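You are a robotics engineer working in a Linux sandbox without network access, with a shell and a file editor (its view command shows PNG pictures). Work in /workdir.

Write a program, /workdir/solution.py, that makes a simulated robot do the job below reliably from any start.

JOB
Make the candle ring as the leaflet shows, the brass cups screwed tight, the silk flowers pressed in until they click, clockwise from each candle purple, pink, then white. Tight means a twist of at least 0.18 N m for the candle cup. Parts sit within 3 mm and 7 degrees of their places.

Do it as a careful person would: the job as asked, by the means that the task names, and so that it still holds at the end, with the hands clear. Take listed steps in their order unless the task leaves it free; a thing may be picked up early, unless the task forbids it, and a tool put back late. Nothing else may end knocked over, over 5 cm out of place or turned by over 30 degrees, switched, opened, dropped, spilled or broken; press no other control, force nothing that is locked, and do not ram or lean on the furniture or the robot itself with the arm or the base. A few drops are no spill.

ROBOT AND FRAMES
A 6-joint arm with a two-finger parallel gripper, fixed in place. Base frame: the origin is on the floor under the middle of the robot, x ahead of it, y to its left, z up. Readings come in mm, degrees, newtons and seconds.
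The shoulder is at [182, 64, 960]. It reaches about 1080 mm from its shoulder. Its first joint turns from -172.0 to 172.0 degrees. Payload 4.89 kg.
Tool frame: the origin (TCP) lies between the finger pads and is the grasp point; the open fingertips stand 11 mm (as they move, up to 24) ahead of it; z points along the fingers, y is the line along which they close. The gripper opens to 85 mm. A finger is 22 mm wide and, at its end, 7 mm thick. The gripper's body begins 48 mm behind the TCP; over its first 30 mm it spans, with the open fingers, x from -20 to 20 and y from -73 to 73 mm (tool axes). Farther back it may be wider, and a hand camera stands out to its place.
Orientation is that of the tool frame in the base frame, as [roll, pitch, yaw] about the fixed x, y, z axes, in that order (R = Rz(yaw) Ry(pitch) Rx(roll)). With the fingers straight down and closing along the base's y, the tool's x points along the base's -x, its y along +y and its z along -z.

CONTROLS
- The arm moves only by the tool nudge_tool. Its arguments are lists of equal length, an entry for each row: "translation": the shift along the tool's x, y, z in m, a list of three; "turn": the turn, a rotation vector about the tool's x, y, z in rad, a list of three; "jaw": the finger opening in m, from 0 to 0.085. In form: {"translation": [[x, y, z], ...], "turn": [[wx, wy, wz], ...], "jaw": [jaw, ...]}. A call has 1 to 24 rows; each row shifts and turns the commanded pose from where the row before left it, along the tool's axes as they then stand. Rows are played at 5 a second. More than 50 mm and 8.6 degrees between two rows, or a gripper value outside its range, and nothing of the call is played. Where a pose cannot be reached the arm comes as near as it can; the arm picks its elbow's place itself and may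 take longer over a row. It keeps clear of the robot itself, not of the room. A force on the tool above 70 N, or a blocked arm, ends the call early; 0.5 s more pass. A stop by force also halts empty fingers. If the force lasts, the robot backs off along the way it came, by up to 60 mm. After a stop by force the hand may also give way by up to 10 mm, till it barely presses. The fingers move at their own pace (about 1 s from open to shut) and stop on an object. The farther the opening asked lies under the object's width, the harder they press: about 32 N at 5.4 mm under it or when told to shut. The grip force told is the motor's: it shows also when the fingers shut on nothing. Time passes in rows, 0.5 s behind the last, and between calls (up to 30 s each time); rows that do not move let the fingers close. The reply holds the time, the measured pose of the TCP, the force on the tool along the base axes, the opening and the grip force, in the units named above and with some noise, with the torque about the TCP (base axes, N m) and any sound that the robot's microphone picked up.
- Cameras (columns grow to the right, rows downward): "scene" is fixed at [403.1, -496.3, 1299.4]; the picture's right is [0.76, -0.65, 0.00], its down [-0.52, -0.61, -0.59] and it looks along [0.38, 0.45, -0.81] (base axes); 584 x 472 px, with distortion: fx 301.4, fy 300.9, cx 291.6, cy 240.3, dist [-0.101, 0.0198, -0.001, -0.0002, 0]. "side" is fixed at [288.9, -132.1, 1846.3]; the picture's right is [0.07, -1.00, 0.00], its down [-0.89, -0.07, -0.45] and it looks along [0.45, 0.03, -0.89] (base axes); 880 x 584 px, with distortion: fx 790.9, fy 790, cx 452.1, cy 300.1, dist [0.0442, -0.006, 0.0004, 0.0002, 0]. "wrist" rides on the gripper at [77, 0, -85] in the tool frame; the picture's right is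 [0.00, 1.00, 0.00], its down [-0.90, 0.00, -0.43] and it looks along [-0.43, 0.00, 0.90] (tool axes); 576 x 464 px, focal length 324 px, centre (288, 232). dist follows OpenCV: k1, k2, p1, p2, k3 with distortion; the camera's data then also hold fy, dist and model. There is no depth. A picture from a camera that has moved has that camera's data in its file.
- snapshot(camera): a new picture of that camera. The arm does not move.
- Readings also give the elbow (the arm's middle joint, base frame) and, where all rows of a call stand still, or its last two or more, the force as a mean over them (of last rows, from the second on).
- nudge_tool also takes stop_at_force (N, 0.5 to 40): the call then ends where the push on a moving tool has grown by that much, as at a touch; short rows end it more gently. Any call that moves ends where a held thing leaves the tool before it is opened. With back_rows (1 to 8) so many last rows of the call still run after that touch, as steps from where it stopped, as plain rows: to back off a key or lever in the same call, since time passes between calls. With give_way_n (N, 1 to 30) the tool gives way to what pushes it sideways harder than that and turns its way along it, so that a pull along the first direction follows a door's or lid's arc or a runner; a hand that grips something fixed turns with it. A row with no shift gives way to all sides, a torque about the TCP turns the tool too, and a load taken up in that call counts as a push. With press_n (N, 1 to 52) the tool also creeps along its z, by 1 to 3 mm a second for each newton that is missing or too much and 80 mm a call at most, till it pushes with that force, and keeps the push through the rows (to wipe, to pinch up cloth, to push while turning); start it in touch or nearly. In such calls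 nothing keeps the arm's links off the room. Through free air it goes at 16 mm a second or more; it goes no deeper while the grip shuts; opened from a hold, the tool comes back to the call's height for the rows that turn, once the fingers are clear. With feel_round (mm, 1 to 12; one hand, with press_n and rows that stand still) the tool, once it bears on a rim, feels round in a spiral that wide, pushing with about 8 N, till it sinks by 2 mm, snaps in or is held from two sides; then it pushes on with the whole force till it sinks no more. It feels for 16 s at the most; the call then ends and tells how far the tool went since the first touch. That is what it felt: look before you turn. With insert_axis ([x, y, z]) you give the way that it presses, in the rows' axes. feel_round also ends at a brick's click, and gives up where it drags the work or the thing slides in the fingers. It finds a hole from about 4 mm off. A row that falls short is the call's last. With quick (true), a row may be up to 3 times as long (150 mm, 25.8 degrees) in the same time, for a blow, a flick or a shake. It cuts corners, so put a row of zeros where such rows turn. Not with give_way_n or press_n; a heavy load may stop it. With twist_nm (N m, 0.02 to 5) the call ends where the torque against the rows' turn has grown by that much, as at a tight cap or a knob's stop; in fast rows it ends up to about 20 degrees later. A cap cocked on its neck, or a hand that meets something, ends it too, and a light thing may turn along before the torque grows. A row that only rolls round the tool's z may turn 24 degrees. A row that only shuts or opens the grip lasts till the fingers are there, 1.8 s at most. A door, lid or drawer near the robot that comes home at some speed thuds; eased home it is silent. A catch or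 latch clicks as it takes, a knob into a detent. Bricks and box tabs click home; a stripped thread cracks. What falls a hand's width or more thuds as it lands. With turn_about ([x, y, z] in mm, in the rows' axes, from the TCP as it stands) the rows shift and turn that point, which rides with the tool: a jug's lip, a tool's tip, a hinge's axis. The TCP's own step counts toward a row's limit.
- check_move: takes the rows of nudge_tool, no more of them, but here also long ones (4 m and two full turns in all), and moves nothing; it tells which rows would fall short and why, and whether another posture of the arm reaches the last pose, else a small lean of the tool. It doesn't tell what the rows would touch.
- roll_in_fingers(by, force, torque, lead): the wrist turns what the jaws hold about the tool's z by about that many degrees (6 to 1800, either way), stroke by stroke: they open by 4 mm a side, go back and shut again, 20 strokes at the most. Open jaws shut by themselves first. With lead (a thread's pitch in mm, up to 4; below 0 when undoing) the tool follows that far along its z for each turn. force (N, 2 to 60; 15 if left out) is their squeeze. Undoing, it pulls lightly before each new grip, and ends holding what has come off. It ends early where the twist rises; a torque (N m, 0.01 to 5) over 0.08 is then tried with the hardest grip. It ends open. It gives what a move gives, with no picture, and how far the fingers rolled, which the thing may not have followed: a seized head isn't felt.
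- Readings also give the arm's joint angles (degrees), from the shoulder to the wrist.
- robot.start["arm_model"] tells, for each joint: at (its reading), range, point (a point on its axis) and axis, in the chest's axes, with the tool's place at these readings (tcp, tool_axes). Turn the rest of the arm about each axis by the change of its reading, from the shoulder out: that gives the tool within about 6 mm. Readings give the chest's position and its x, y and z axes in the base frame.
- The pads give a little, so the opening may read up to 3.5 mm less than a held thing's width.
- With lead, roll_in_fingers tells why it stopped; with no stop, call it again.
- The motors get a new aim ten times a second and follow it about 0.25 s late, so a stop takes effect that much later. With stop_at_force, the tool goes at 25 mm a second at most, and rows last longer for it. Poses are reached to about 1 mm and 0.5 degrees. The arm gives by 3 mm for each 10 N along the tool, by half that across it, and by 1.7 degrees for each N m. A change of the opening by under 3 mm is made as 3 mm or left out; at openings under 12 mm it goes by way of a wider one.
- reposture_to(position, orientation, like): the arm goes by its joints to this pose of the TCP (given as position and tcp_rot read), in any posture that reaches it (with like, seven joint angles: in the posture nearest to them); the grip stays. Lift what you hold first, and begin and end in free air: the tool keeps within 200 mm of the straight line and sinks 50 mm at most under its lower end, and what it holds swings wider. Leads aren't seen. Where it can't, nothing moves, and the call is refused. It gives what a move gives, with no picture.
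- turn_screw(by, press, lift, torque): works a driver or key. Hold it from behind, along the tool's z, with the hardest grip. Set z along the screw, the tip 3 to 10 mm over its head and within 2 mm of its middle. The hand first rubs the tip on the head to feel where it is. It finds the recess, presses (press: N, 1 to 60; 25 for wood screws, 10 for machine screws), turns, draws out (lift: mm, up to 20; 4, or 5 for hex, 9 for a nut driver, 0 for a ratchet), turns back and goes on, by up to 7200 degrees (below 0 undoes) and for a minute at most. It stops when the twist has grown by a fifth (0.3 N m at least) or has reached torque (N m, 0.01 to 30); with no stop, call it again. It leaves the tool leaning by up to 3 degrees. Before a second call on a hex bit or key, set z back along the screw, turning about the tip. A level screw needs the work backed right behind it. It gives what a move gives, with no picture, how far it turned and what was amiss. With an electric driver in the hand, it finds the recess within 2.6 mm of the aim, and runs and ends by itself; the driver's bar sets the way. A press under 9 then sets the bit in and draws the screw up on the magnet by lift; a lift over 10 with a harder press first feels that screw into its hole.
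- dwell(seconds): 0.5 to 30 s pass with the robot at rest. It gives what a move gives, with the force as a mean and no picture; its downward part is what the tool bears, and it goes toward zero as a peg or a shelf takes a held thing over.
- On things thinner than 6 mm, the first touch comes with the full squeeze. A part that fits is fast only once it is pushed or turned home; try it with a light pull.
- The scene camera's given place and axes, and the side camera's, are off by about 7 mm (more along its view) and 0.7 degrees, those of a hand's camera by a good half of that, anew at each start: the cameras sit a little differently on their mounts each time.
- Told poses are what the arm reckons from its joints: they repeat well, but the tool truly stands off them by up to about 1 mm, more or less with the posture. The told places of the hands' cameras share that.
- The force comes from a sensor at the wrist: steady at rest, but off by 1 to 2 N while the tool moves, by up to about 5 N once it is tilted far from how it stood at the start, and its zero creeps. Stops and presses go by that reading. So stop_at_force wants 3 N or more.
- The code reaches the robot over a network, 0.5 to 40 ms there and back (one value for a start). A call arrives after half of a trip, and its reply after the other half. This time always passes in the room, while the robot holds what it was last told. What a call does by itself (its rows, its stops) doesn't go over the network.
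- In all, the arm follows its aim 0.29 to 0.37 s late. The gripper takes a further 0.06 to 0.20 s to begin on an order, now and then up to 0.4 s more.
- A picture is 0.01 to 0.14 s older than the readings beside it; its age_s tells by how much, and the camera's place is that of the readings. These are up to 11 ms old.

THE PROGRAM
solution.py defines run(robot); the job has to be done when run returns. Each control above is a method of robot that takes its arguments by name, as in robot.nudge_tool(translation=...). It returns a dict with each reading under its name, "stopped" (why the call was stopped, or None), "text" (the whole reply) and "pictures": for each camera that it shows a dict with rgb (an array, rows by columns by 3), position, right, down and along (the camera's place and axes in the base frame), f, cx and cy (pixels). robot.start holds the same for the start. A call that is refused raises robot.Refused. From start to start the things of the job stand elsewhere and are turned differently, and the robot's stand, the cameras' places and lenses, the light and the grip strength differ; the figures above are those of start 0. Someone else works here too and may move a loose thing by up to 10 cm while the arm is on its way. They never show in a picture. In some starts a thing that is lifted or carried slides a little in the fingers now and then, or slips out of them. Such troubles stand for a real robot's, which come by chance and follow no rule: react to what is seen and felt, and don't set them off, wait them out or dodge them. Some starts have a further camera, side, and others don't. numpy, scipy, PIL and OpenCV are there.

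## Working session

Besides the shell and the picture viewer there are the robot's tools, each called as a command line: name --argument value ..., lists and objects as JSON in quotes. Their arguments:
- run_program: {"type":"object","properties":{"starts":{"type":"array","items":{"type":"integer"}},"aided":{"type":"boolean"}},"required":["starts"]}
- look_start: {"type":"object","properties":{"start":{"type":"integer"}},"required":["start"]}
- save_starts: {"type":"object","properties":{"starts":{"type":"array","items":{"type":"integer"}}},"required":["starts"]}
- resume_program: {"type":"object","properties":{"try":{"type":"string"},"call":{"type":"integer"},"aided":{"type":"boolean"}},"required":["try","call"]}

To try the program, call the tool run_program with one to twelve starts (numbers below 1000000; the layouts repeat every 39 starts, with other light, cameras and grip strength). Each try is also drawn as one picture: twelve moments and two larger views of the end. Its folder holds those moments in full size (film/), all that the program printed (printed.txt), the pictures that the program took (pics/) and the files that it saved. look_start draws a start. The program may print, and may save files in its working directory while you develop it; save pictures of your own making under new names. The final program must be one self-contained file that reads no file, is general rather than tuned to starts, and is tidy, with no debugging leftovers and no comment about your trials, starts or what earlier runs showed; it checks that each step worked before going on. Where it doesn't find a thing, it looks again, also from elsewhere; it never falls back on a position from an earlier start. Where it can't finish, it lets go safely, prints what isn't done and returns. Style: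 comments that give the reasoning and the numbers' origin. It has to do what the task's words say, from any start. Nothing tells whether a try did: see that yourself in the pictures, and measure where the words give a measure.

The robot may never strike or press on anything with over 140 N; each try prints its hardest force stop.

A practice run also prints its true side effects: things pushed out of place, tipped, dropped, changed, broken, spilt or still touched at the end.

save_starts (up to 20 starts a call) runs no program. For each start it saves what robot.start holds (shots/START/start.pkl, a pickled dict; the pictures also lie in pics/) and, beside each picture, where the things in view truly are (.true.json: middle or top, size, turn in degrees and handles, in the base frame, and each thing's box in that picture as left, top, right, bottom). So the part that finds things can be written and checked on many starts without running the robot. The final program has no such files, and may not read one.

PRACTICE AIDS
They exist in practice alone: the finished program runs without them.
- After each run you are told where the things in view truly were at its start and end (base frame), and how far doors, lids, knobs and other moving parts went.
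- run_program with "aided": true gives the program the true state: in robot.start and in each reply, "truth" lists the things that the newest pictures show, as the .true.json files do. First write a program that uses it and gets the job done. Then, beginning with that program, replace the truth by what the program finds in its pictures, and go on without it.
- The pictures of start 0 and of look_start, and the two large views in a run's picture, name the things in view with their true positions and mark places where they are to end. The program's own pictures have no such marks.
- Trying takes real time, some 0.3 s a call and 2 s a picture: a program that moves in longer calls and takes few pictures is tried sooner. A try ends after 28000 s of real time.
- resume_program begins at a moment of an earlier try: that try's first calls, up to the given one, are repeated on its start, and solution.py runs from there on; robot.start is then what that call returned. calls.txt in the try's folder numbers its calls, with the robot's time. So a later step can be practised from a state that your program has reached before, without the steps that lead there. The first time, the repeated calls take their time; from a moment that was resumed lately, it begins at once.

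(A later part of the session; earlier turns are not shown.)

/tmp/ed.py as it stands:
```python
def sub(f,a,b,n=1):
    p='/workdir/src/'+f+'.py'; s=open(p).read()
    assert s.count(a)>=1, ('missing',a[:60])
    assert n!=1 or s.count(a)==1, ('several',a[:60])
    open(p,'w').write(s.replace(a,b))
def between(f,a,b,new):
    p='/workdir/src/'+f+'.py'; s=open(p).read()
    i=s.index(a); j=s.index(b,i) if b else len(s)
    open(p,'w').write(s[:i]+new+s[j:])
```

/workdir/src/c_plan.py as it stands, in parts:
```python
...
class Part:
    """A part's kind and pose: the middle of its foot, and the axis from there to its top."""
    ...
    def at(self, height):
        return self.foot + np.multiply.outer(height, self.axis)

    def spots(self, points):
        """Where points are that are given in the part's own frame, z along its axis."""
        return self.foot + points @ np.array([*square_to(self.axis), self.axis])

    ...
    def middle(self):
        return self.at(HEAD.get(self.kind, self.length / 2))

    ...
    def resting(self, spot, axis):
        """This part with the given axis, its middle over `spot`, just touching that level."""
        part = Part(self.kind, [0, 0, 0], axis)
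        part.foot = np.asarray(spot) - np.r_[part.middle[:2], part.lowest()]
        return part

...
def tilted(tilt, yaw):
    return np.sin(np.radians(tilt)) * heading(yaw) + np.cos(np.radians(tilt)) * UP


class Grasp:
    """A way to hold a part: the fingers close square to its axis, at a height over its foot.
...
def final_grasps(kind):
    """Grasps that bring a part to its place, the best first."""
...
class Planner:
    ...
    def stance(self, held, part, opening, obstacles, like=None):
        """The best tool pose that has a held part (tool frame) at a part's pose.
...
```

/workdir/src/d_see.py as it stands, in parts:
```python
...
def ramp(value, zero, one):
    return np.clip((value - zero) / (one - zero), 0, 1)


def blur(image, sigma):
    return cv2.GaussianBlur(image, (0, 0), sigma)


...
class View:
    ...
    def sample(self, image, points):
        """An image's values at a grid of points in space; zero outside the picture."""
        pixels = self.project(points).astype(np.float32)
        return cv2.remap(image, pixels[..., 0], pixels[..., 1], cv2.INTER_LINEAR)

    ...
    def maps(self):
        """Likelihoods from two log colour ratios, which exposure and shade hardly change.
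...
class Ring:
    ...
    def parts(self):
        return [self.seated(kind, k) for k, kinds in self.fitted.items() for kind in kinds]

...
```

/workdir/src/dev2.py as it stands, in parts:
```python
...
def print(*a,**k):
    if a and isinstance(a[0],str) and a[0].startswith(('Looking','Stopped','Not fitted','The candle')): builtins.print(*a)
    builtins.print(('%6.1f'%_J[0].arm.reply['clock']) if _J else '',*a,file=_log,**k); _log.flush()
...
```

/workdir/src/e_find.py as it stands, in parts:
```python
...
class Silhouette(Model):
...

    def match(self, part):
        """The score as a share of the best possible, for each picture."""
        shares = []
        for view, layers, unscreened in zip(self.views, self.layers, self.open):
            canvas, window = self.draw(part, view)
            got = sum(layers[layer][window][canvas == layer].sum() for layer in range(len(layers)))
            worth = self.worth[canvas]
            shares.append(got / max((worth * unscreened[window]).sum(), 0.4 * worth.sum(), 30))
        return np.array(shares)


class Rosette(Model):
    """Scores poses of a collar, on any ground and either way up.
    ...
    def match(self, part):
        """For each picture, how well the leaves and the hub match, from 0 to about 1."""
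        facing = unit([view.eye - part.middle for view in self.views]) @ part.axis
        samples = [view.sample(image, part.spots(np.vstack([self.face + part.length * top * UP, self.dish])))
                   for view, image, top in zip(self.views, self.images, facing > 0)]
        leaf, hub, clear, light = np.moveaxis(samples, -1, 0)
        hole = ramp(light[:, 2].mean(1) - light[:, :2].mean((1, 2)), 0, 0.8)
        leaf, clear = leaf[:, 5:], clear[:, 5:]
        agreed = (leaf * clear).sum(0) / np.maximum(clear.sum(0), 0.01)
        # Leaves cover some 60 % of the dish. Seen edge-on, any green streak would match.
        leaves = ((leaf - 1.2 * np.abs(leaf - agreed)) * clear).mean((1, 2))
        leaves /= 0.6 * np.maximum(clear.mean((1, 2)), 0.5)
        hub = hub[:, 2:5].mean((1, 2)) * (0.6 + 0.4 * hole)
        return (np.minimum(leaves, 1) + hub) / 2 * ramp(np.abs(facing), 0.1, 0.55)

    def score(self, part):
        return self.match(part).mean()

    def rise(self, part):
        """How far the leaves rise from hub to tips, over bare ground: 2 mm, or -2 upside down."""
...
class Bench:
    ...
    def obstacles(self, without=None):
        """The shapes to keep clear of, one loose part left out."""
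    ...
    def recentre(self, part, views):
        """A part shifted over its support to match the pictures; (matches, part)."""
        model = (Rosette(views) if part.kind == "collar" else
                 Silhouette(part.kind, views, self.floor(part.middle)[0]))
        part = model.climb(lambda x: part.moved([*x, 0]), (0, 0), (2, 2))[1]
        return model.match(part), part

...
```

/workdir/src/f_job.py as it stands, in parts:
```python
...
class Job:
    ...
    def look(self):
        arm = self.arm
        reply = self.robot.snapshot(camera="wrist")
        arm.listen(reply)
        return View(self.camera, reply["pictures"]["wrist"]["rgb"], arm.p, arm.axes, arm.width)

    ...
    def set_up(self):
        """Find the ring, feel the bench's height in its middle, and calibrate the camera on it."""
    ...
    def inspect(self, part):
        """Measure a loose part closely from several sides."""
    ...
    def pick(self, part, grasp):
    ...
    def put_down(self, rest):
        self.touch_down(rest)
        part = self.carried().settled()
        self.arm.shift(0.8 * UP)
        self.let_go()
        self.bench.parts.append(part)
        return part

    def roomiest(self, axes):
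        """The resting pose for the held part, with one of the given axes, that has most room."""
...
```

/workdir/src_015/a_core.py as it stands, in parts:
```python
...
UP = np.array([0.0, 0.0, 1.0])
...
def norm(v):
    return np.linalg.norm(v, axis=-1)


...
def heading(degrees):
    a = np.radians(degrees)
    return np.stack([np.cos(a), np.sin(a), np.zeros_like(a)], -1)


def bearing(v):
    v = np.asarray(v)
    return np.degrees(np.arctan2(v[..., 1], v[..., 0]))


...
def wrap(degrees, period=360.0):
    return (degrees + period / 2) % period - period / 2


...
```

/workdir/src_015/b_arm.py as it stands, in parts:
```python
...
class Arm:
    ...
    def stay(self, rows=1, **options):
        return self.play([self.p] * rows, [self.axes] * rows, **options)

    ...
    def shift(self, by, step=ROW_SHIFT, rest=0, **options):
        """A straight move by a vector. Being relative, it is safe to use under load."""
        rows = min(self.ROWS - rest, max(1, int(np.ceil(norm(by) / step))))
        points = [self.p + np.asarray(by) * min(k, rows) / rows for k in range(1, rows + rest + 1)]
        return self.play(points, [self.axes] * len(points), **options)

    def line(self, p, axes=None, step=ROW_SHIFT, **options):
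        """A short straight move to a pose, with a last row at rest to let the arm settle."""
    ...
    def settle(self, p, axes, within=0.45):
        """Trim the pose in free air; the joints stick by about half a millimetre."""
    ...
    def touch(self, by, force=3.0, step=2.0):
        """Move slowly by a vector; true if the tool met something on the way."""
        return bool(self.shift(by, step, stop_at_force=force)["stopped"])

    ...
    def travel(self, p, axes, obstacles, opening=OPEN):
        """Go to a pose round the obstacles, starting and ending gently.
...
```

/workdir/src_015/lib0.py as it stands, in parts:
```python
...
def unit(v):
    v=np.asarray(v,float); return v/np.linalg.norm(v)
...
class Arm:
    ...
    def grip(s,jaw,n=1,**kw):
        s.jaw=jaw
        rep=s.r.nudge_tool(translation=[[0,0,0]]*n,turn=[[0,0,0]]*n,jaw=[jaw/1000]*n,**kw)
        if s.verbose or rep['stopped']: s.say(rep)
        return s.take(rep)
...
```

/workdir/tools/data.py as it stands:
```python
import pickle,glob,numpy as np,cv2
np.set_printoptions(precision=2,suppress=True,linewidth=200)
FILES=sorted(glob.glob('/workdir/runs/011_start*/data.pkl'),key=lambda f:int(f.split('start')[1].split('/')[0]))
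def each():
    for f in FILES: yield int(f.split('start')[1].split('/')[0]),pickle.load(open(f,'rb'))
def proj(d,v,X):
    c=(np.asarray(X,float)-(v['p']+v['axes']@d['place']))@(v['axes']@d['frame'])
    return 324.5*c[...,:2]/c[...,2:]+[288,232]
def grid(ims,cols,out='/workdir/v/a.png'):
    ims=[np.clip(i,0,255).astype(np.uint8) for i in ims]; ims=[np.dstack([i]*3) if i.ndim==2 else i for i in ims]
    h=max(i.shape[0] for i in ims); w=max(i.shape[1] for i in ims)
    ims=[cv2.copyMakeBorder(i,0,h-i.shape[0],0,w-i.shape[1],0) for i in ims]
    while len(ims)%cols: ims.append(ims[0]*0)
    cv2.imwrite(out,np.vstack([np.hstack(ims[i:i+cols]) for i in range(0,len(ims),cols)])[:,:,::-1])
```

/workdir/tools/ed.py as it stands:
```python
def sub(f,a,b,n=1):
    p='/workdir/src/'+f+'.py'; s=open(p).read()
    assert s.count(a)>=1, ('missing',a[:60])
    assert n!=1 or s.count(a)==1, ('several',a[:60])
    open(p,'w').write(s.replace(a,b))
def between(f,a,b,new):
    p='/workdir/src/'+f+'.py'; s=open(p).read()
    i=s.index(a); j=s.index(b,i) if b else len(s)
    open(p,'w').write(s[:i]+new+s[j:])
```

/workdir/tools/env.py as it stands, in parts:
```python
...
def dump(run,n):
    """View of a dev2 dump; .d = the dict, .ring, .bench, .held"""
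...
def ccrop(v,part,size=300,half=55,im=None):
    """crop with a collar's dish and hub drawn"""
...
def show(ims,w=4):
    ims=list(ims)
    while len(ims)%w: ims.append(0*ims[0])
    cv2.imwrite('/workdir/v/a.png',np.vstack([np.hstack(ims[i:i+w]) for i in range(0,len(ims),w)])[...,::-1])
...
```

```bash
cd /workdir && for s in 43 45 46 48 50 56; do echo == $s; grep -E "recentre| pick " runs/017_start$s/log.txt | python3 -c "
import sys,re,numpy as np
last=None
for l in sys.stdin:
    if 'recentre' in l:
        v=re.findall(r'\[([^\]]*)\]',l); a,m,b=[np.array(x.split(),float) for x in v[:3]]; last=(b-a,m,re.search(r' t([0-9.]+)',l).group(1),re.search(r'V\d+',l).group(0),a[2])
    else: print(l.split()[0],re.search(r'sl-?\d+',l).group(0),'t',last[2],'z%.0f'%last[4],np.round(last[0][:2],1),last[1],last[3],'FAIL '+l.strip()[-28:] if '!' in l else re.search(r'\) -> None (w[0-9.]+)',l).group(1),end='; ')
"; echo; done
```

```text
== 43
98.7 sl45 t 0.0 z740 [-0.2  0. ] [0.44] V16 w20.3; 190.5 sl-135 t 180.0 z752 [-1.2 -1.5] [0.48] V30 FAIL  did not close on the collar; 257.2 sl-135 t 180.0 z752 [-0.7 -0.2] [0.49] V41 FAIL  did not close on the collar; 327.2 sl-135 t 180.0 z752 [-0.5  0.2] [0.49] V52 FAIL  did not close on the collar; 393.8 sl-135 t 180.0 z752 [-0.3  0. ] [0.43] V63 w20.3; 567.3 sl-54 t 39.5 z766 [-0.8 -0.3] [0.47] V98 FAIL  did not close on the collar; 
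== 45
94.9 sl45 t 0.0 z740 [1.5 0.2] [0.42] V16 w21.6; 148.7 sl0 t 0.0 z740 [0.  0.3] [0.81] V23 w21.6; 216.6 sl-135 t 180.0 z752 [-0.5  0. ] [0.44] V34 w20.8; 258.3 sl0 t 0.0 z740 [-0.5 -0.2] [0.87] V38 w21.6; 324.4 sl0 t 0.0 z740 [0. 0.] [0.84] V49 w21.3; 374.4 sl36 t 0.0 z762 [-0.5  0. ] [0.8] V54 FAIL  not in the fingers as meant; 442.4 sl36 t 5.4 z761 [-0.8  0. ] [0.75] V65 w20.8; 507.0 sl-27 t 21.3 z762 [ 0.2 -0.5] [0.88] V76 w20.3; 545.8 sl0 t 0.0 z740 [ 0.8 -0.3] [0.86] V80 w21.3; 597.7 sl0 t 0.0 z740 [0. 0.] [0.] V85 FAIL e collar is not where it was; 665.0 sl0 t 0.0 z740 [-0.7 -0.5] [0.75] V96 w21.6; 741.7 sl0 t 0.0 z740 [-0.8  0.3] [0.75] V107 w21.3; 799.3 sl-135 t 180.0 z752 [-1.5  0. ] [0.38] V118 FAIL e collar is not where it was; 865.8 sl-135 t 180.0 z752 [-1.7  0.2] [0.39] V129 FAIL  did not close on the collar; 921.9 sl-135 t 180.0 z752 [-0.7  0.2] [0.4] V140 w20.8; 962.0 sl0 t 0.0 z740 [0.5 0.2] [0.84] V144 w20.8; 
== 46
105.2 sl45 t 0.0 z740 [-1.2 -0.5] [0.45] V16 FAIL  did not close on the collar; 170.3 sl21 t 0.0 z740 [-1.  -0.5] [0.86] V27 w20.4; 219.3 sl0 t 0.0 z740 [-0.3  0. ] [0.74] V32 w20.4; 287.2 sl0 t 0.0 z740 [-0.2  0.8] [0.86] V43 w21.6; 343.4 sl36 t 0.0 z762 [ 0. -2.] [0.36] V54 FAIL e collar is not where it was; 402.4 sl-36 t 0.0 z762 [-2.5 -0.2] [0.68] V65 w20.8; 440.6 sl0 t 0.0 z740 [-0.2  0.2] [0.86] V69 w20.8; 
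== 48
143.5 sl45 t 0.0 z740 [0.  0.8] [0.46] V23 w20.7; 275.8 sl-135 t 180.0 z752 [-0.5  0.5] [0.47] V44 FAIL  did not close on the collar; 375.5 sl-135 t 180.0 z752 [-0.8  0.5] [0.46] V62 w20.4; 483.8 sl-135 t 180.0 z752 [-0.8  0.5] [0.42] V80 w20.1; 590.5 sl0 t 0.0 z740 [ 0.  -0.7] [0.88] V98 w21.6; 634.8 sl0 t 0.0 z740 [0.3 0.3] [0.87] V103 w20.4; 685.7 sl0 t 0.0 z740 [0.2 0.3] [0.87] V108 w21.6; 
== 50
91.5 sl45 t 0.0 z740 [0.5 0. ] [0.44] V16 w19.9; 180.1 sl-135 t 180.0 z752 [0. 0.] [0.41] V30 w20.3; 255.1 sl-135 t 180.0 z752 [-1.5 -1. ] [0.46] V41 FAIL  did not close on the collar; 320.7 sl-135 t 180.0 z752 [-0.2  1. ] [0.45] V52 w20.3; 357.1 sl0 t 0.0 z740 [-0.3  0. ] [0.87] V56 w20.3; 416.3 sl0 t 0.0 z740 [0.  0.2] [0.85] V61 w21.7; 481.5 sl9 t 20.0 z749 [ 0.3 -0.5] [0.91] V72 w21.7; 545.8 sl0 t 0.0 z740 [-0.7  0. ] [0.81] V83 w21.3; 600.9 sl0 t 0.0 z740 [0.  0.2] [0.87] V88 w21.7; 658.5 sl0 t 0.0 z740 [-0.5 -0.3] [0.8] V99 w20.3; 715.4 sl0 t 0.0 z740 [0.2 0.3] [0.85] V110 w19.9; 
== 56
102.6 sl45 t 0.0 z740 [-0.2 -0.8] [0.44] V16 w20.7; 164.7 sl14 t 0.0 z740 [-0.5  0.2] [0.84] V23 FAIL  did not close on the collar; 227.5 sl-135 t 180.0 z752 [0.  1.2] [0.41] V34 FAIL  did not close on the collar; 289.9 sl-135 t 180.0 z752 [0.2 2. ] [0.41] V45 FAIL  did not close on the collar; 347.6 sl-135 t 180.0 z752 [0.  1.3] [0.41] V56 w20.4; 418.5 sl-135 t 180.0 z752 [-0.7  1.7] [0.43] V67 FAIL  did not close on the collar; 480.3 sl-135 t 180.0 z752 [-0.5  2. ] [0.41] V78 FAIL  did not close on the collar; 540.0 sl-135 t 180.0 z752 [-0.5  1.5] [0.42] V89 FAIL  did not close on the collar; 
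```

```bash
cd /workdir && cat > /tmp/e.py <<'EOF'
exec(open('/workdir/tools/ed.py').read())
sub('e_find','''        facing = unit([view.eye - part.middle for view in self.views]) @ part.axis
        samples = [view.sample(image, part.spots(np.vstack([self.face + part.length * top * UP, self.dish])))
                   for view, image, top in zip(self.views, self.images, facing > 0)]
''','''        samples = [view.sample(image, part.spots(np.vstack([self.face + part.length * top * UP, self.dish])))
                   for view, image, top in zip(self.views, self.images, self.facing(part) > 0)]
''')
sub('e_find','''    def match(self, part):
        """For each picture, how well the leaves''','''    def facing(self, part):
        return unit([view.eye - part.middle for view in self.views]) @ part.axis

    def match(self, part):
        """For each picture, how well the leaves''')
sub('e_find','''        # Leaves cover some 60 % of the dish. Seen edge-on, any green streak would match.
''','''        # Leaves cover some 60 % of the dish.
''')
sub('e_find','''        return (np.minimum(leaves, 1) + hub) / 2 * ramp(np.abs(facing), 0.1, 0.55)

    def score(self, part):
        return self.match(part).mean()
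''','''        return (np.minimum(leaves, 1) + hub) / 2

    def score(self, part):
        # Seen edge-on, any green streak would match.
        return np.mean(self.match(part) * ramp(np.abs(self.facing(part)), 0.1, 0.55))
''')
EOF
python3 /tmp/e.py; cat > src/x2.py <<'EOF'

def run(robot):
    job=Job(robot); arm=job.arm
    job.set_up(); bench,planner=job.bench,job.planner
    part=job.inspect(min([p for p in bench.parts if p.kind=='collar'],key=lambda p:norm(p.foot)))
    job.pick(part,final_grasps('collar')[0])
    part=job.put_down(job.roomiest([UP]))
    home=part.foot.copy()
    def G(slant,aside,corner,inv):
        h=corner+(11-aside)*np.sin(np.radians(abs(slant)))
        return Grasp('collar',12-h if inv else h,22,slant+180*inv,0,12,aside=aside*np.sign(slant))
    def trials(part,inv):
        part=job.inspect(part); like=None
        for corner in (8.6,7.4,9.6):
            for aside in (5,8,11,14):
                g=G(-45,aside,corner,inv)
                if norm(part.foot[:2]-home[:2])>25:
                    job.pick(part,Grasp('collar',12-8.6 if inv else 8.6,22,180*inv,0,12)); 
                    part=job.inspect(job.put_down(part.resting([*home[:2],bench.level],part.axis))); like=None
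                st=planner.stance(g.part,part,g.opening,bench.obstacles(part),like)
                if like is None: arm.travel(st.p+45*UP,st.axes,bench.obstacles(),g.opening)
                else: arm.line(st.p+45*UP,st.axes)
                like=st.axes
                bench.parts.remove(part); old=part
                m,part=bench.recentre(part,[job.look()]); m,part=bench.recentre(part,[job.look()]) if norm(part.foot-old.foot)>6 else (m,part); bench.parts.append(part)
                st=planner.stance(g.part,part,g.opening,bench.obstacles(part),like)
                arm.settle(st.p+5*UP,st.axes); f0=arm.force.copy()
                felt=arm.touch(-5*UP,3,1.0); arm.stay(2); dz=arm.p-st.p; f1=arm.force-f0
                w=arm.grip(0); f2=arm.force-f0
                arm.shift(6*UP,3,rest=2); w2=arm.width; arm.shift(-5.5*UP,3,rest=1)
                print('TRIAL inv',inv,'corner',corner,'aside',aside,'moved before %.1f'%norm(part.foot-old.foot),'felt',felt,'off',dz,'F',f1,'w %.1f %.1f'%(w,w2),'F',f2)
                arm.grip(g.opening); arm.shift(45*UP)
        return job.inspect(part)
    part=trials(part,0)
    others=bench.obstacles(part); best=(-99,)
    for g in [G(s,8,8.2,0) for s in (-45,45)]:
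        take=planner.stance(g.part,part,g.opening,others).room
        for yaw in range(0,360,30):
            rest=part.resting([*home[:2],bench.level],tilted(108,yaw)); st=planner.stance(g.part,rest,g.opening,others)
            m=min(take,st.room,20)-20*abs(st.axes[2,1])
            if m>best[0]: best=(m,g,rest)
    job.pick(part,best[1]); part=job.put_down(best[2]); part.foot[:2]=best[2].middle[:2]-25*unit(best[2].axis[:2])*np.sign(best[2].axis[2])
    part=job.inspect(part)
    trials(part,1)
    arm.shift(60*UP)
EOF
cat src/dev2.py src/x2.py > /tmp/x.py && ./build.sh /tmp/x.py
```

```text
(no output)
```

run_program --starts '[43,56]' --aided true

```text
start 43: the program crashed; ended at 78 s after 40 calls; force stops 0; side effects: none; picture: runs/018_start43/film.png
truly, at the start (base frame, mm): moss ring middle [722.0, -57.0, 761.0], turned -90.0 degrees; leaf collar middle [573.0, 166.0, 746.0], turned -93.0 degrees; dinner candle middle [738.0, 331.0, 811.0], turned -92.0 degrees; leaf collar middle [610.0, 270.0, 746.0], turned -86.0 degrees; dinner candle middle [735.0, 251.0, 811.0], turned -92.0 degrees; leaf collar middle [613.0, 452.0, 746.0], turned 152.0 degrees; dinner candle middle [731.0, 171.0, 811.0], turned -92.0 degrees; candle cup middle [860.0, 143.0, 754.0], turned 79.0 degrees; candle cup middle [568.0, 354.0, 754.0], turned -177.0 degrees; candle cup middle [943.0, 186.0, 754.0], turned -60.0 degrees; silk chrysanthemum middle [550.0, -264.0, 767.0], turned -92.0 degrees; silk chrysanthemum middle [629.0, -349.0, 767.0], turned -92.0 degrees; silk chrysanthemum middle [640.0, -508.0, 761.0], turned -94.0 degrees; silk rose middle [548.0, -348.0, 777.0], turned -92.0 degrees; silk rose middle [551.0, -561.0, 771.0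], turned -91.0 degrees; silk rose middle [715.0, -272.0, 777.0], turned -92.0 degrees
truly, at the end (base frame, mm): moss ring middle [722.0, -57.0, 761.0], turned -90.0 degrees; leaf collar middle [657.0, 192.0, 746.0], turned -94.0 degrees; dinner candle middle [738.0, 331.0, 811.0], turned -92.0 degrees; leaf collar middle [610.0, 270.0, 746.0], turned -86.0 degrees; dinner candle middle [735.0, 251.0, 811.0], turned -92.0 degrees; leaf collar middle [613.0, 452.0, 746.0], turned 152.0 degrees; dinner candle middle [731.0, 171.0, 811.0], turned -92.0 degrees; candle cup middle [860.0, 143.0, 754.0], turned 79.0 degrees; candle cup middle [568.0, 354.0, 754.0], turned -177.0 degrees; candle cup middle [943.0, 186.0, 754.0], turned -60.0 degrees; silk chrysanthemum middle [550.0, -264.0, 767.0], turned -92.0 degrees; silk chrysanthemum middle [629.0, -349.0, 767.0], turned -92.0 degrees; silk chrysanthemum middle [640.0, -508.0, 761.0], turned -94.0 degrees; silk rose middle [548.0, -348.0, 777.0], turned -92.0 degrees; silk rose middle [551.0, -561.0, 771.0], turned -91.0 degrees; silk rose middle [715.0, -272.0, 777.0], turned -92.0 degrees
Traceback (most recent call last):
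  File "solution.py", line 2005, in run
    part=job.inspect(min([p for p in bench.parts if p.kind=='collar'],key=lambda p:norm(p.foot)))
  File "solution.py", line 1961, in new
    try: r=old(self,*a,**k)
           ~~~^^^^^^^^^^^^^
  File "solution.py", line 1589, in inspect
    raise Trouble("the %s is not where it was" % part.kind)
<run_path>.Trouble: the collar is not where it was

start 56: the program crashed; ended at 404 s after 299 calls; force stops 0; side effects: none; picture: runs/018_start56/film.png
truly, at the start (base frame, mm): moss ring middle [704.0, 50.0, 761.0], turned -90.0 degrees; leaf collar middle [949.0, 352.0, 746.0], turned -148.0 degrees; dinner candle middle [718.0, 430.0, 811.0], turned -81.0 degrees; leaf collar middle [597.0, 332.0, 746.0], turned -110.0 degrees; dinner candle middle [731.0, 351.0, 811.0], turned -81.0 degrees; leaf collar middle [570.0, 582.0, 746.0], turned -171.0 degrees; dinner candle middle [744.0, 272.0, 811.0], turned -81.0 degrees; candle cup middle [538.0, 467.0, 754.0], turned 90.0 degrees; candle cup middle [640.0, 455.0, 754.0], turned -114.0 degrees; candle cup middle [648.0, 540.0, 754.0], turned -100.0 degrees; silk chrysanthemum middle [558.0, -160.0, 767.0], turned -96.0 degrees; silk chrysanthemum middle [612.0, -444.0, 761.0], turned 30.0 degrees; silk chrysanthemum middle [770.0, -464.0, 761.0], turned -140.0 degrees; silk rose middle [550.0, -243.0, 777.0], turned -96.0 degrees; silk rose middle [817.0, -249.0, 771.0], turned 89.0 degrees; silk rose middle [836.0, -169.0, 771.0], turned 152.0 degrees
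truly, at the end (base frame, mm): moss ring middle [704.0, 50.0, 761.0], turned -90.0 degrees; leaf collar middle [949.0, 352.0, 746.0], turned -148.0 degrees; dinner candle middle [718.0, 430.0, 811.0], turned -81.0 degrees; leaf collar middle [601.0, 300.0, 746.0], turned 116.0 degrees; dinner candle middle [731.0, 351.0, 811.0], turned -81.0 degrees; leaf collar middle [570.0, 582.0, 746.0], turned -171.0 degrees; dinner candle middle [744.0, 272.0, 811.0], turned -81.0 degrees; candle cup middle [538.0, 467.0, 754.0], turned 90.0 degrees; candle cup middle [640.0, 455.0, 754.0], turned -114.0 degrees; candle cup middle [648.0, 540.0, 754.0], turned -100.0 degrees; silk chrysanthemum middle [558.0, -160.0, 767.0], turned -96.0 degrees; silk chrysanthemum middle [612.0, -444.0, 761.0], turned 30.0 degrees; silk chrysanthemum middle [770.0, -464.0, 761.0], turned -140.0 degrees; silk rose middle [550.0, -243.0, 777.0], turned -96.0 degrees; silk rose middle [817.0, -249.0, 771.0], turned 89.0 degrees; silk rose middle [836.0, -169.0, 771.0], turned 152.0 degrees
Traceback (most recent call last):
  File "solution.py", line 2044, in run
    trials(part,1)
    ~~~~~~^^^^^^^^
  File "solution.py", line 2018, in trials
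    job.pick(part,Grasp('collar',12-8.6 if inv else 8.6,22,180*inv,0,12));
    ~~~~~~~~^^^^^^^^^^^^^^^^^^^^^^^^^^^^^^^^^^^^^^^^^^^^^^^^^^^^^^^^^^^^^
  File "solution.py", line 1961, in new
    try: r=old(self,*a,**k)
           ~~~^^^^^^^^^^^^^
  File "solution.py", line 1619, in pick
    raise Trouble("the %s is not where it was" % part.kind)
<run_path>.Trouble: the collar is not where it was
```

```bash
cd /workdir && grep TRIAL runs/018_start56/log.txt | cut -c1-170
```

```text
 136.3 TRIAL inv 0 corner 8.6 aside 5 moved before 0.8 felt False off [0.4 0.3 0. ] F [-0.3 -0.6  0.1] w 19.9 19.9 F [-0.3 -0.7  0.1]
 147.5 TRIAL inv 0 corner 8.6 aside 8 moved before 0.2 felt False off [0.  0.2 0. ] F [-0.1  0.  -0.4] w 20.4 20.4 F [-0.1  0.  -0.3]
 160.1 TRIAL inv 0 corner 8.6 aside 11 moved before 0.2 felt False off [ 0.2 -0.2 -0.1] F [0.  0.1 0.6] w 20.4 20.4 F [0.  0.1 0.6]
 171.5 TRIAL inv 0 corner 8.6 aside 14 moved before 0.5 felt False off [-0.   0.1  0.1] F [0.5 0.3 0.1] w 20.4 20.4 F [0.7 0.6 0.3]
 185.7 TRIAL inv 0 corner 7.4 aside 5 moved before 0.4 felt False off [0.2 0.4 0.7] F [ 0.6 -0.1  0.1] w 19.9 19.9 F [ 0.5 -0.3  0.2]
 199.9 TRIAL inv 0 corner 7.4 aside 8 moved before 0.8 felt False off [-0.2 -0.3  0.4] F [-0.   1.1  0.4] w 20.4 20.4 F [0.  1.1 0.4]
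 214.2 TRIAL inv 0 corner 7.4 aside 11 moved before 0.2 felt False off [ 0.5 -0.4  0.7] F [ 0.1 -0.4  0.6] w 20.4 20.4 F [ 0.1 -0.4  0.7]
 228.4 TRIAL inv 0 corner 7.4 aside 14 moved before 0.2 felt False off [-0.5 -0.2  0.5] F [ 0.2 -0.2 -0.4] w 20.4 20.4 F [ 0.1  0.1 -0.4]
 242.4 TRIAL inv 0 corner 9.6 aside 5 moved before 0.4 felt False off [ 1.2 -0.4 -0.2] F [ 0.1 -0.1  0.3] w 19.9 19.9 F [0.1 0.  0.4]
 253.6 TRIAL inv 0 corner 9.6 aside 8 moved before 0.0 felt False off [ 0.9  0.5 -0.1] F [ 0.4 -0.1  0.1] w 19.9 19.9 F [0.3 0.1 0. ]
 268.0 TRIAL inv 0 corner 9.6 aside 11 moved before 1.0 felt False off [0.3 0.2 0.4] F [ 0.   0.5 -0.2] w 19.9 19.9 F [ 0.   0.5 -0.2]
 282.3 TRIAL inv 0 corner 9.6 aside 14 moved before 0.6 felt False off [-0.4 -0.3  0.6] F [-0.3  0.2  0.8] w 19.9 19.9 F [-0.2  0.2  1. ]
 356.7 TRIAL inv 1 corner 8.6 aside 5 moved before 0.6 felt False off [ 0.1 -0.1 -0.1] F [ 0.4 -0.4  0.4] w 0.0 0.0 F [-0.7 -0.4  5.7]
 369.4 TRIAL inv 1 corner 8.6 aside 8 moved before 3.6 felt True off [-0.1  0.4  2.7] F [ 0.2 -0.   0.5] w 0.0 0.0 F [ 0.1 -0.6  1.5]
 384.1 TRIAL inv 1 corner 8.6 aside 11 moved before 7.8 felt True off [-1.  -0.2  2.9] F [-0.5 -0.1  0.8] w 0.0 0.0 F [-0.6  0.4  1.9]
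 398.7 TRIAL inv 1 corner 8.6 aside 14 moved before 2.6 felt True off [ 0.  -0.5  3. ] F [ 0.4 -0.3  0.1] w 0.0 0.0 F [0.5 0.2 1.1]
```

```bash
cd /workdir && cat > /tmp/a.py <<'EOF'
exec(open('/workdir/tools/env.py').read())
import re
ims=[]
def phase(v,p):
    a=np.arange(0,360,2.); ring=p.middle+np.arange(20,32.)[:,None,None]*heading(a)
    x=v.sample(v.maps['green'],ring).mean(0); z=(x*np.exp(6j*np.radians(a))).mean()
    return np.degrees(np.angle(z))/6,abs(z)
for s in (43,45,48,50,56):
    run='017_start%d'%s; L=open('runs/%s/log.txt'%run).read().split('\n')
    for i,l in enumerate(L):
        if ' pick ' in l and 'sl-135' in l and 'where it was' not in l:
            r=[x for x in L[:i] if 'recentre' in x][-1]; n=int(re.search(r'V(\d+)',r).group(1)); foot=np.array(re.findall(r'\[([^\]]*)\]',r)[0].split(),float)
            v=dump(run,n); p=Part('collar',foot,-UP); ph,amp=phase(dump(run,n-1),p)
            print(run,n,'leaf vs closing line %.0f'%wrap(ph-bearing(v.axes[:,1]),60),'%.2f'%amp,'FAIL' if '!' in l else 'ok')
            if len(ims)<4: ims.append(ccrop(dump(run,n-1),p))
show(ims)
EOF
python3 /tmp/a.py
```

```text
017_start43 30 leaf vs closing line -15 0.28 FAIL
017_start43 41 leaf vs closing line 1 0.28 FAIL
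017_start43 52 leaf vs closing line -1 0.28 FAIL
017_start43 63 leaf vs closing line -27 0.28 ok
017_start45 34 leaf vs closing line -25 0.28 ok
017_start45 129 leaf vs closing line 11 0.28 FAIL
017_start45 140 leaf vs closing line 27 0.28 ok
017_start48 44 leaf vs closing line 13 0.29 FAIL
017_start48 62 leaf vs closing line -14 0.28 ok
017_start48 80 leaf vs closing line -19 0.28 ok
017_start50 30 leaf vs closing line 25 0.28 ok
017_start50 41 leaf vs closing line 24 0.29 FAIL
017_start50 52 leaf vs closing line -29 0.29 ok
017_start56 34 leaf vs closing line 22 0.28 FAIL
017_start56 45 leaf vs closing line 25 0.28 FAIL
017_start56 56 leaf vs closing line -26 0.28 ok
017_start56 67 leaf vs closing line -9 0.28 FAIL
017_start56 78 leaf vs closing line 6 0.28 FAIL
017_start56 89 leaf vs closing line 9 0.28 FAIL
```

```bash
cd /workdir
for s in 45 46 48 50; do echo == $s; grep -E "DROP|inspect|put_down|left the" runs/017_start$s/log.txt | grep -v -E "! fit|Looking" | sed -E 's/inspect \(<[^>]*>\)/insp/; s/<collar //g; s/reply.*F.*w/ /' | tr -s ' ' | cut -c1-110 | tr '\n' ';'; echo; done
```

```text
== 45
 76.0 insp -> [543.7 102.3 740.2] t0.0 y0> V15 ; 109.6 put_down ([554.8 136.7 774.7] t108.0 y-120>) -> [563.7 152.5 751.6] t180.0 y-180> ; 120.9 insp -> [541.9 112.9 751.8] t178.1 y88> V19 [2.2s]; 132.0 insp -> [521.7 239.5 740.2] t0.0 y0> V22 ; 152.5 DROPPED collar at [638.1 146.5 968.9]; 199.9 insp -> [542.3 113.2 752.2] t180.0 y-180> V33 ; 230.7 put_down ([549.2 126.8 771.3] t72.0 y60>) -> [540.9 110.9 745.3] t0.0 y0> ; 241.4 insp -> [535.4 112.1 740.2] t0.0 y0> V37 ; 262.1 DROPPED collar at [716.3 -29.7 877. ]; 307.8 insp -> [588.1 244.9 740.2] t0.0 y0> V48 ; 352.1 insp -> [642.1 39.4 762.2] t0.0 y0> V53 ; 376.9 5: the held thing left the tool']; 418.0 insp -> [633.8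 43.5 760.7] t5.4 y158> V64 ; 446.0 DROPPED collar at [667. -49.1 889.9]; 447.7 ! put_down ([ 657.6 -108.9 740.2] t0.0 y0>) a move was cut short: forced drop; 488.9 insp -> [651.7 -22.1 761.9] t21.3 y-80> V75 ; 517.8 put_down ([ 657.8 -108.6 740.2] t0.0 y0>) -> [ 658.1 -108.3 739.8] t0.0 y0> ; 528.1 insp -> [ 657.8 -108. 740.2] t0.0 y0> V79 ; 594.0 insp -> [610.5 389.9 740.2] t0.0 y0> V84 ; 647.2 insp -> [701.8 431.7 740.2] t0.0 y0> V95 ; 670.3 DROPPED collar at [710.7 370.4 965.8]; 726.6 insp -> [706.8 387.6 740.2] t0.0 y0> V106 ; 745.1 DROPPED collar at [711.1 325.8 964.5]; 792.5 insp -> [760.2 375.7 752.2] t180.0 y-180> V117 ; 843.4 insp -> [760.5 375.6 752.2] t180.0 y-180> V128 ; 907.4 insp -> [771.5 370. 752.2] t180.0 y-180> V139 ; 937.3 put_down ([589.1 283.8 771.3] t72.0 y-30>) -> [573.7 292.6 745.1] t0.0 y0> ; 947.7 insp -> [563.7 290.4 740.2] t0.0 y0> V143 ;
== 46
 86.2 insp -> [677.7 250.6 739.6] t0.0 y0> V15 ; 149.1 insp -> [945.7 412.2 739.6] t0.0 y0> V26 ; 202.7 insp -> [685.7 258.7 739.6] t0.0 y0> V31 ; 223.7 DROPPED collar at [743.5 -44.8 910.6]; 270.9 insp -> [682.1 355.3 739.6] t0.0 y0> V42 ; 292.6 DROPPED collar at [743.1 -60.5 845.2]; 335.8 insp -> [745.5 -60.4 761.6] t0.0 y0> V53 [2.5s]; 385.9 insp -> [746. -61.1 761.6] t0.0 y0> V64 [2.3s]; 413.4 put_down ([706.7 275.2 739.6] t0.0 y0>) -> [706.1 275.2 739.7] t0.0 y0> ; 423.1 insp -> [707.1 274.5 739.6] t0.0 y0> V68 ; 465.6 insp -> [818.7 44.7 751.6] t180.0 y-180> V73 ; 513.1 insp -> [818.9 44.5 751.6] t180.0 y-180> V83 ; 560.4 insp -> [818.8 44.5 751.6] t180.0 y-180> V93 ; 610.0 insp -> [818.9 44.4 751.6] t180.0 y-180> V103 ; 658.1 insp -> [818.8 44.6 751.6] t180.0 y-180> V113 ; 706.6 insp -> [819. 44.5 751.6] t180.0 y-180> V123 ; 755.4 insp -> [818.8 44.6 751.6] t180.0 y-180> V133 ;
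== 48
 125.0 insp -> [553. 355.9 739.5] t0.0 y0> V22 ; 157.8 put_down ([568.7 355.6 774. ] t108.0 y150>) -> [583.6 346.7 751.1] t180.0 y-180> ; 168.6 ! insp the collar is not where it was; 254.4 insp -> [540.1 380.6 751.5] t180.0 y-180> V43 ; 357.5 insp -> [550.7 372.3 751.5] t180.0 y-180> V61 ; 378.6 DROPPED collar at [549.1 363.8 897.4]; 380.4 ! put_down ([559.2 376.2 770.6] t72.0 y-30>) a move was cut short: forced drop; 462.3 insp -> [570.3 386.6 751.5] t180.0 y-180> V79 ; 488.5 4: the held thing left the tool']; 488.5 ! hover ([559.6 391.2 770.6] t72.0 y-30> 30 ) a move was cut short: stopped in row 4: the held thing le; 488.5 ! put_down ([559.6 391.2 770.6] t72.0 y-30>) a move was cut short: stopped in row 4: the held thing lef; 576.6 insp -> [519.2 483.1 739.5] t0.0 y0> V97 ; 621.4 insp -> [596.2 409.1 739.5] t0.0 y0> V102 ; 667.6 insp -> [880.5 247.6 739.5] t0.0 y0> V107 ;
== 50
 77.7 insp -> [614. 58.8 739.7] t0.0 y0> V15 ; 105.6 put_down ([664.8 143.6 774.2] t108.0 y120>) -> [673.9 127.9 753.9] t180.0 y-180> ; 116.0 ! insp the collar is not where it was; 163.0 insp -> [626.6 172. 751.7] t180.0 y-180> V29 ; 183.0 DROPPED collar at [628.9 161.7 949.2]; 184.7 ! put_down ([673.7 168. 770.8] t72.0 y-60>) a move was cut short: forced drop; 229.5 insp -> [616.9 133. 751.7] t180.0 y-180> V40 ; 297.8 insp -> [626.1 140.4 751.7] t180.0 y-180> V51 ; 334.4 put_down ([673.5 168.1 770.8] t72.0 y-60>) -> [664.9 182.5 744.1] t0.0 y0> ; 344.8 insp -> [668.9 203.7 739.7] t0.0 y0> V55 ; 398.9 insp -> [681.1 269.7 739.7] t0.0 y0> V60 ; 422.0 DROPPED collar at [ 689.1 -216. 962.1]; 463.9 insp -> [ 694.5 -186. 748.7] t20.0 y35> V71 ; 485.6 DROPPED collar at [ 741.8 -163.9 804.9]; 487.3 ! put_down ([ 736.4 -167. 739.7] t0.0 y0>) a move was cut short: forced drop; 530.6 insp -> [ 738.6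 -165.9 739.7] t0.0 y0> V82 ; 583.7 insp -> [751.1 380.1 739.7] t0.0 y0> V87 ; 606.6 DROPPED collar at [ 697.4 -38.9 1023.8]; 647.6 insp -> [718.7 29.5 739.7] t0.0 y0> V98 ; 661.8 DROPPED collar at [688.5 -50.3 869.7]; 703.3 insp -> [696.3 30.7 739.7] t0.0 y0> V109 ;
```

```bash
cd /workdir && cat > /tmp/a.py <<'EOF'
exec(open('/workdir/tools/env.py').read())
import re
cases=[]
for s in (43,45,46,48,50,56):
    run='017_start%d'%s
    for l in open('runs/%s/log.txt'%run):
        m=re.search(r' inspect .*-> <collar \[([^\]]*)\] t([0-9.]+) y(-?\d+)> V(\d+)',l)
        if m:
            p=Part('collar',np.array(m.group(1).split(),float),tilted(float(m.group(2)),float(m.group(3)))); n=int(m.group(4))
            if p.tilt>90: p=Part('collar',p.at(12),-p.axis); inv=1
            else: inv=0
            off=p.foot[2]>742
            if off or len(cases)%1==0 and (n%3==0): cases.append((run,n,p,inv,off))
heights=np.arange(0,12,0.25)
def feats(v):
    r,g,b=np.moveaxis(np.log(blur(v.rgb/v.camera.grey,0.6)+6).astype(np.float32),-1,0)
    return dict(green=v.maps['green'],leaf=v.maps['leaf'],gl=v.maps['green']+v.maps['stem'],red=r-g,dog=r-blur(r,2.5),dogred=(r-g)-blur(r-g,3),ry=np.dstack([2*(r-g),(r+g)/2-b]))
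for run,n,p,inv,off in cases:
    vs=[dump(run,k) for k in (n-2,n-1,n)]; F=[feats(v) for v in vs]; out=[]
    for k in F[0]:
        def level(radii):
            band=radii[:,None,None]*Rosette.CIRCLE
            return heights[np.argmin([np.std([v.sample(f[k],p.spots(band+h*UP)) for v,f in zip(vs,F)],0).mean() for h in heights])]
        out.append('%s %5.2f'%(k,level(np.arange(24,36,0.5))-level(np.arange(13,18,0.5))))
    print(run[-2:],'%3d'%n,'inv' if inv else '   ','OFF' if off else '   ','t%2.0f'%p.tilt,' '.join(out))
EOF
python3 /tmp/a.py
```

```text
43  15         t 0 green  1.75 leaf  1.50 gl  1.75 red  1.50 dog  2.00 dogred  1.75 ry  1.50
43  51 inv     t 0 green -2.50 leaf -2.50 gl -2.75 red -2.75 dog -1.75 dogred -2.50 ry -3.00
43  97     OFF t40 green -2.00 leaf  8.00 gl -1.75 red -7.50 dog -3.00 dogred  1.50 ry -11.75
45  15         t 0 green  1.75 leaf  2.00 gl  2.00 red  1.75 dog  2.00 dogred  2.00 ry  2.00
45  33 inv     t 0 green -2.25 leaf -2.25 gl -2.25 red -2.25 dog -1.75 dogred -2.25 ry -2.50
45  48         t 0 green  2.00 leaf  2.00 gl  2.00 red  2.00 dog  2.00 dogred  2.00 ry  2.00
45  53     OFF t 0 green  1.50 leaf  2.00 gl  1.75 red  2.00 dog  2.75 dogred  2.50 ry  1.50
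45  64     OFF t 5 green  2.25 leaf  1.75 gl  2.00 red  2.25 dog  2.00 dogred  2.00 ry  1.75
45  75     OFF t21 green  1.75 leaf  1.75 gl  2.00 red  1.75 dog  2.00 dogred  2.00 ry  1.75
45  84         t 0 green  2.00 leaf  2.00 gl  1.75 red  1.75 dog  1.75 dogred  2.25 ry  1.75
45 117 inv     t 0 green -2.50 leaf -2.25 gl -2.50 red -2.25 dog -2.00 dogred -2.25 ry -2.50
46  15         t 0 green  1.75 leaf  2.00 gl  1.75 red  1.50 dog  1.75 dogred  2.00 ry  1.50
46  42         t 0 green  1.75 leaf  2.00 gl  1.75 red  1.50 dog  1.75 dogred  1.75 ry  1.50
46  53     OFF t 0 green -5.00 leaf  1.00 gl  0.25 red -4.75 dog  1.25 dogred  1.50 ry  0.50
46  64     OFF t 0 green -5.00 leaf  1.25 gl  0.25 red -5.00 dog  1.50 dogred  2.00 ry -4.50
46  93 inv     t 0 green -3.00 leaf -2.75 gl -3.00 red -2.75 dog -1.50 dogred -2.50 ry -3.00
46 123 inv     t 0 green -2.50 leaf -2.50 gl -2.75 red -2.50 dog -1.75 dogred -2.25 ry -3.00
48 102         t 0 green  1.75 leaf  2.00 gl  1.75 red  1.75 dog  1.75 dogred  2.00 ry  1.75
50  15         t 0 green  1.75 leaf  2.50 gl  1.50 red  1.50 dog  1.75 dogred  1.75 ry  1.75
50  51 inv     t 0 green -2.75 leaf -2.75 gl -2.75 red -2.50 dog -1.50 dogred -2.50 ry -2.75
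50  60         t 0 green  1.50 leaf  1.75 gl  1.50 red  1.50 dog  1.75 dogred  1.75 ry  1.50
50  71     OFF t20 green  2.25 leaf  2.25 gl  2.25 red  2.25 dog  2.00 dogred  2.50 ry  2.00
50  87         t 0 green  1.75 leaf  2.00 gl  1.75 red  1.75 dog  1.75 dogred  2.25 ry  1.75
56  15         t 0 green  1.75 leaf  2.00 gl  1.75 red  1.75 dog  2.00 dogred  1.75 ry  1.50
56  33 inv     t 0 green -2.25 leaf -2.25 gl -2.25 red -2.50 dog -1.75 dogred -2.25 ry -2.75
56  66 inv     t 0 green -2.25 leaf -2.25 gl -2.25 red -2.25 dog -1.75 dogred -2.25 ry -2.50
```

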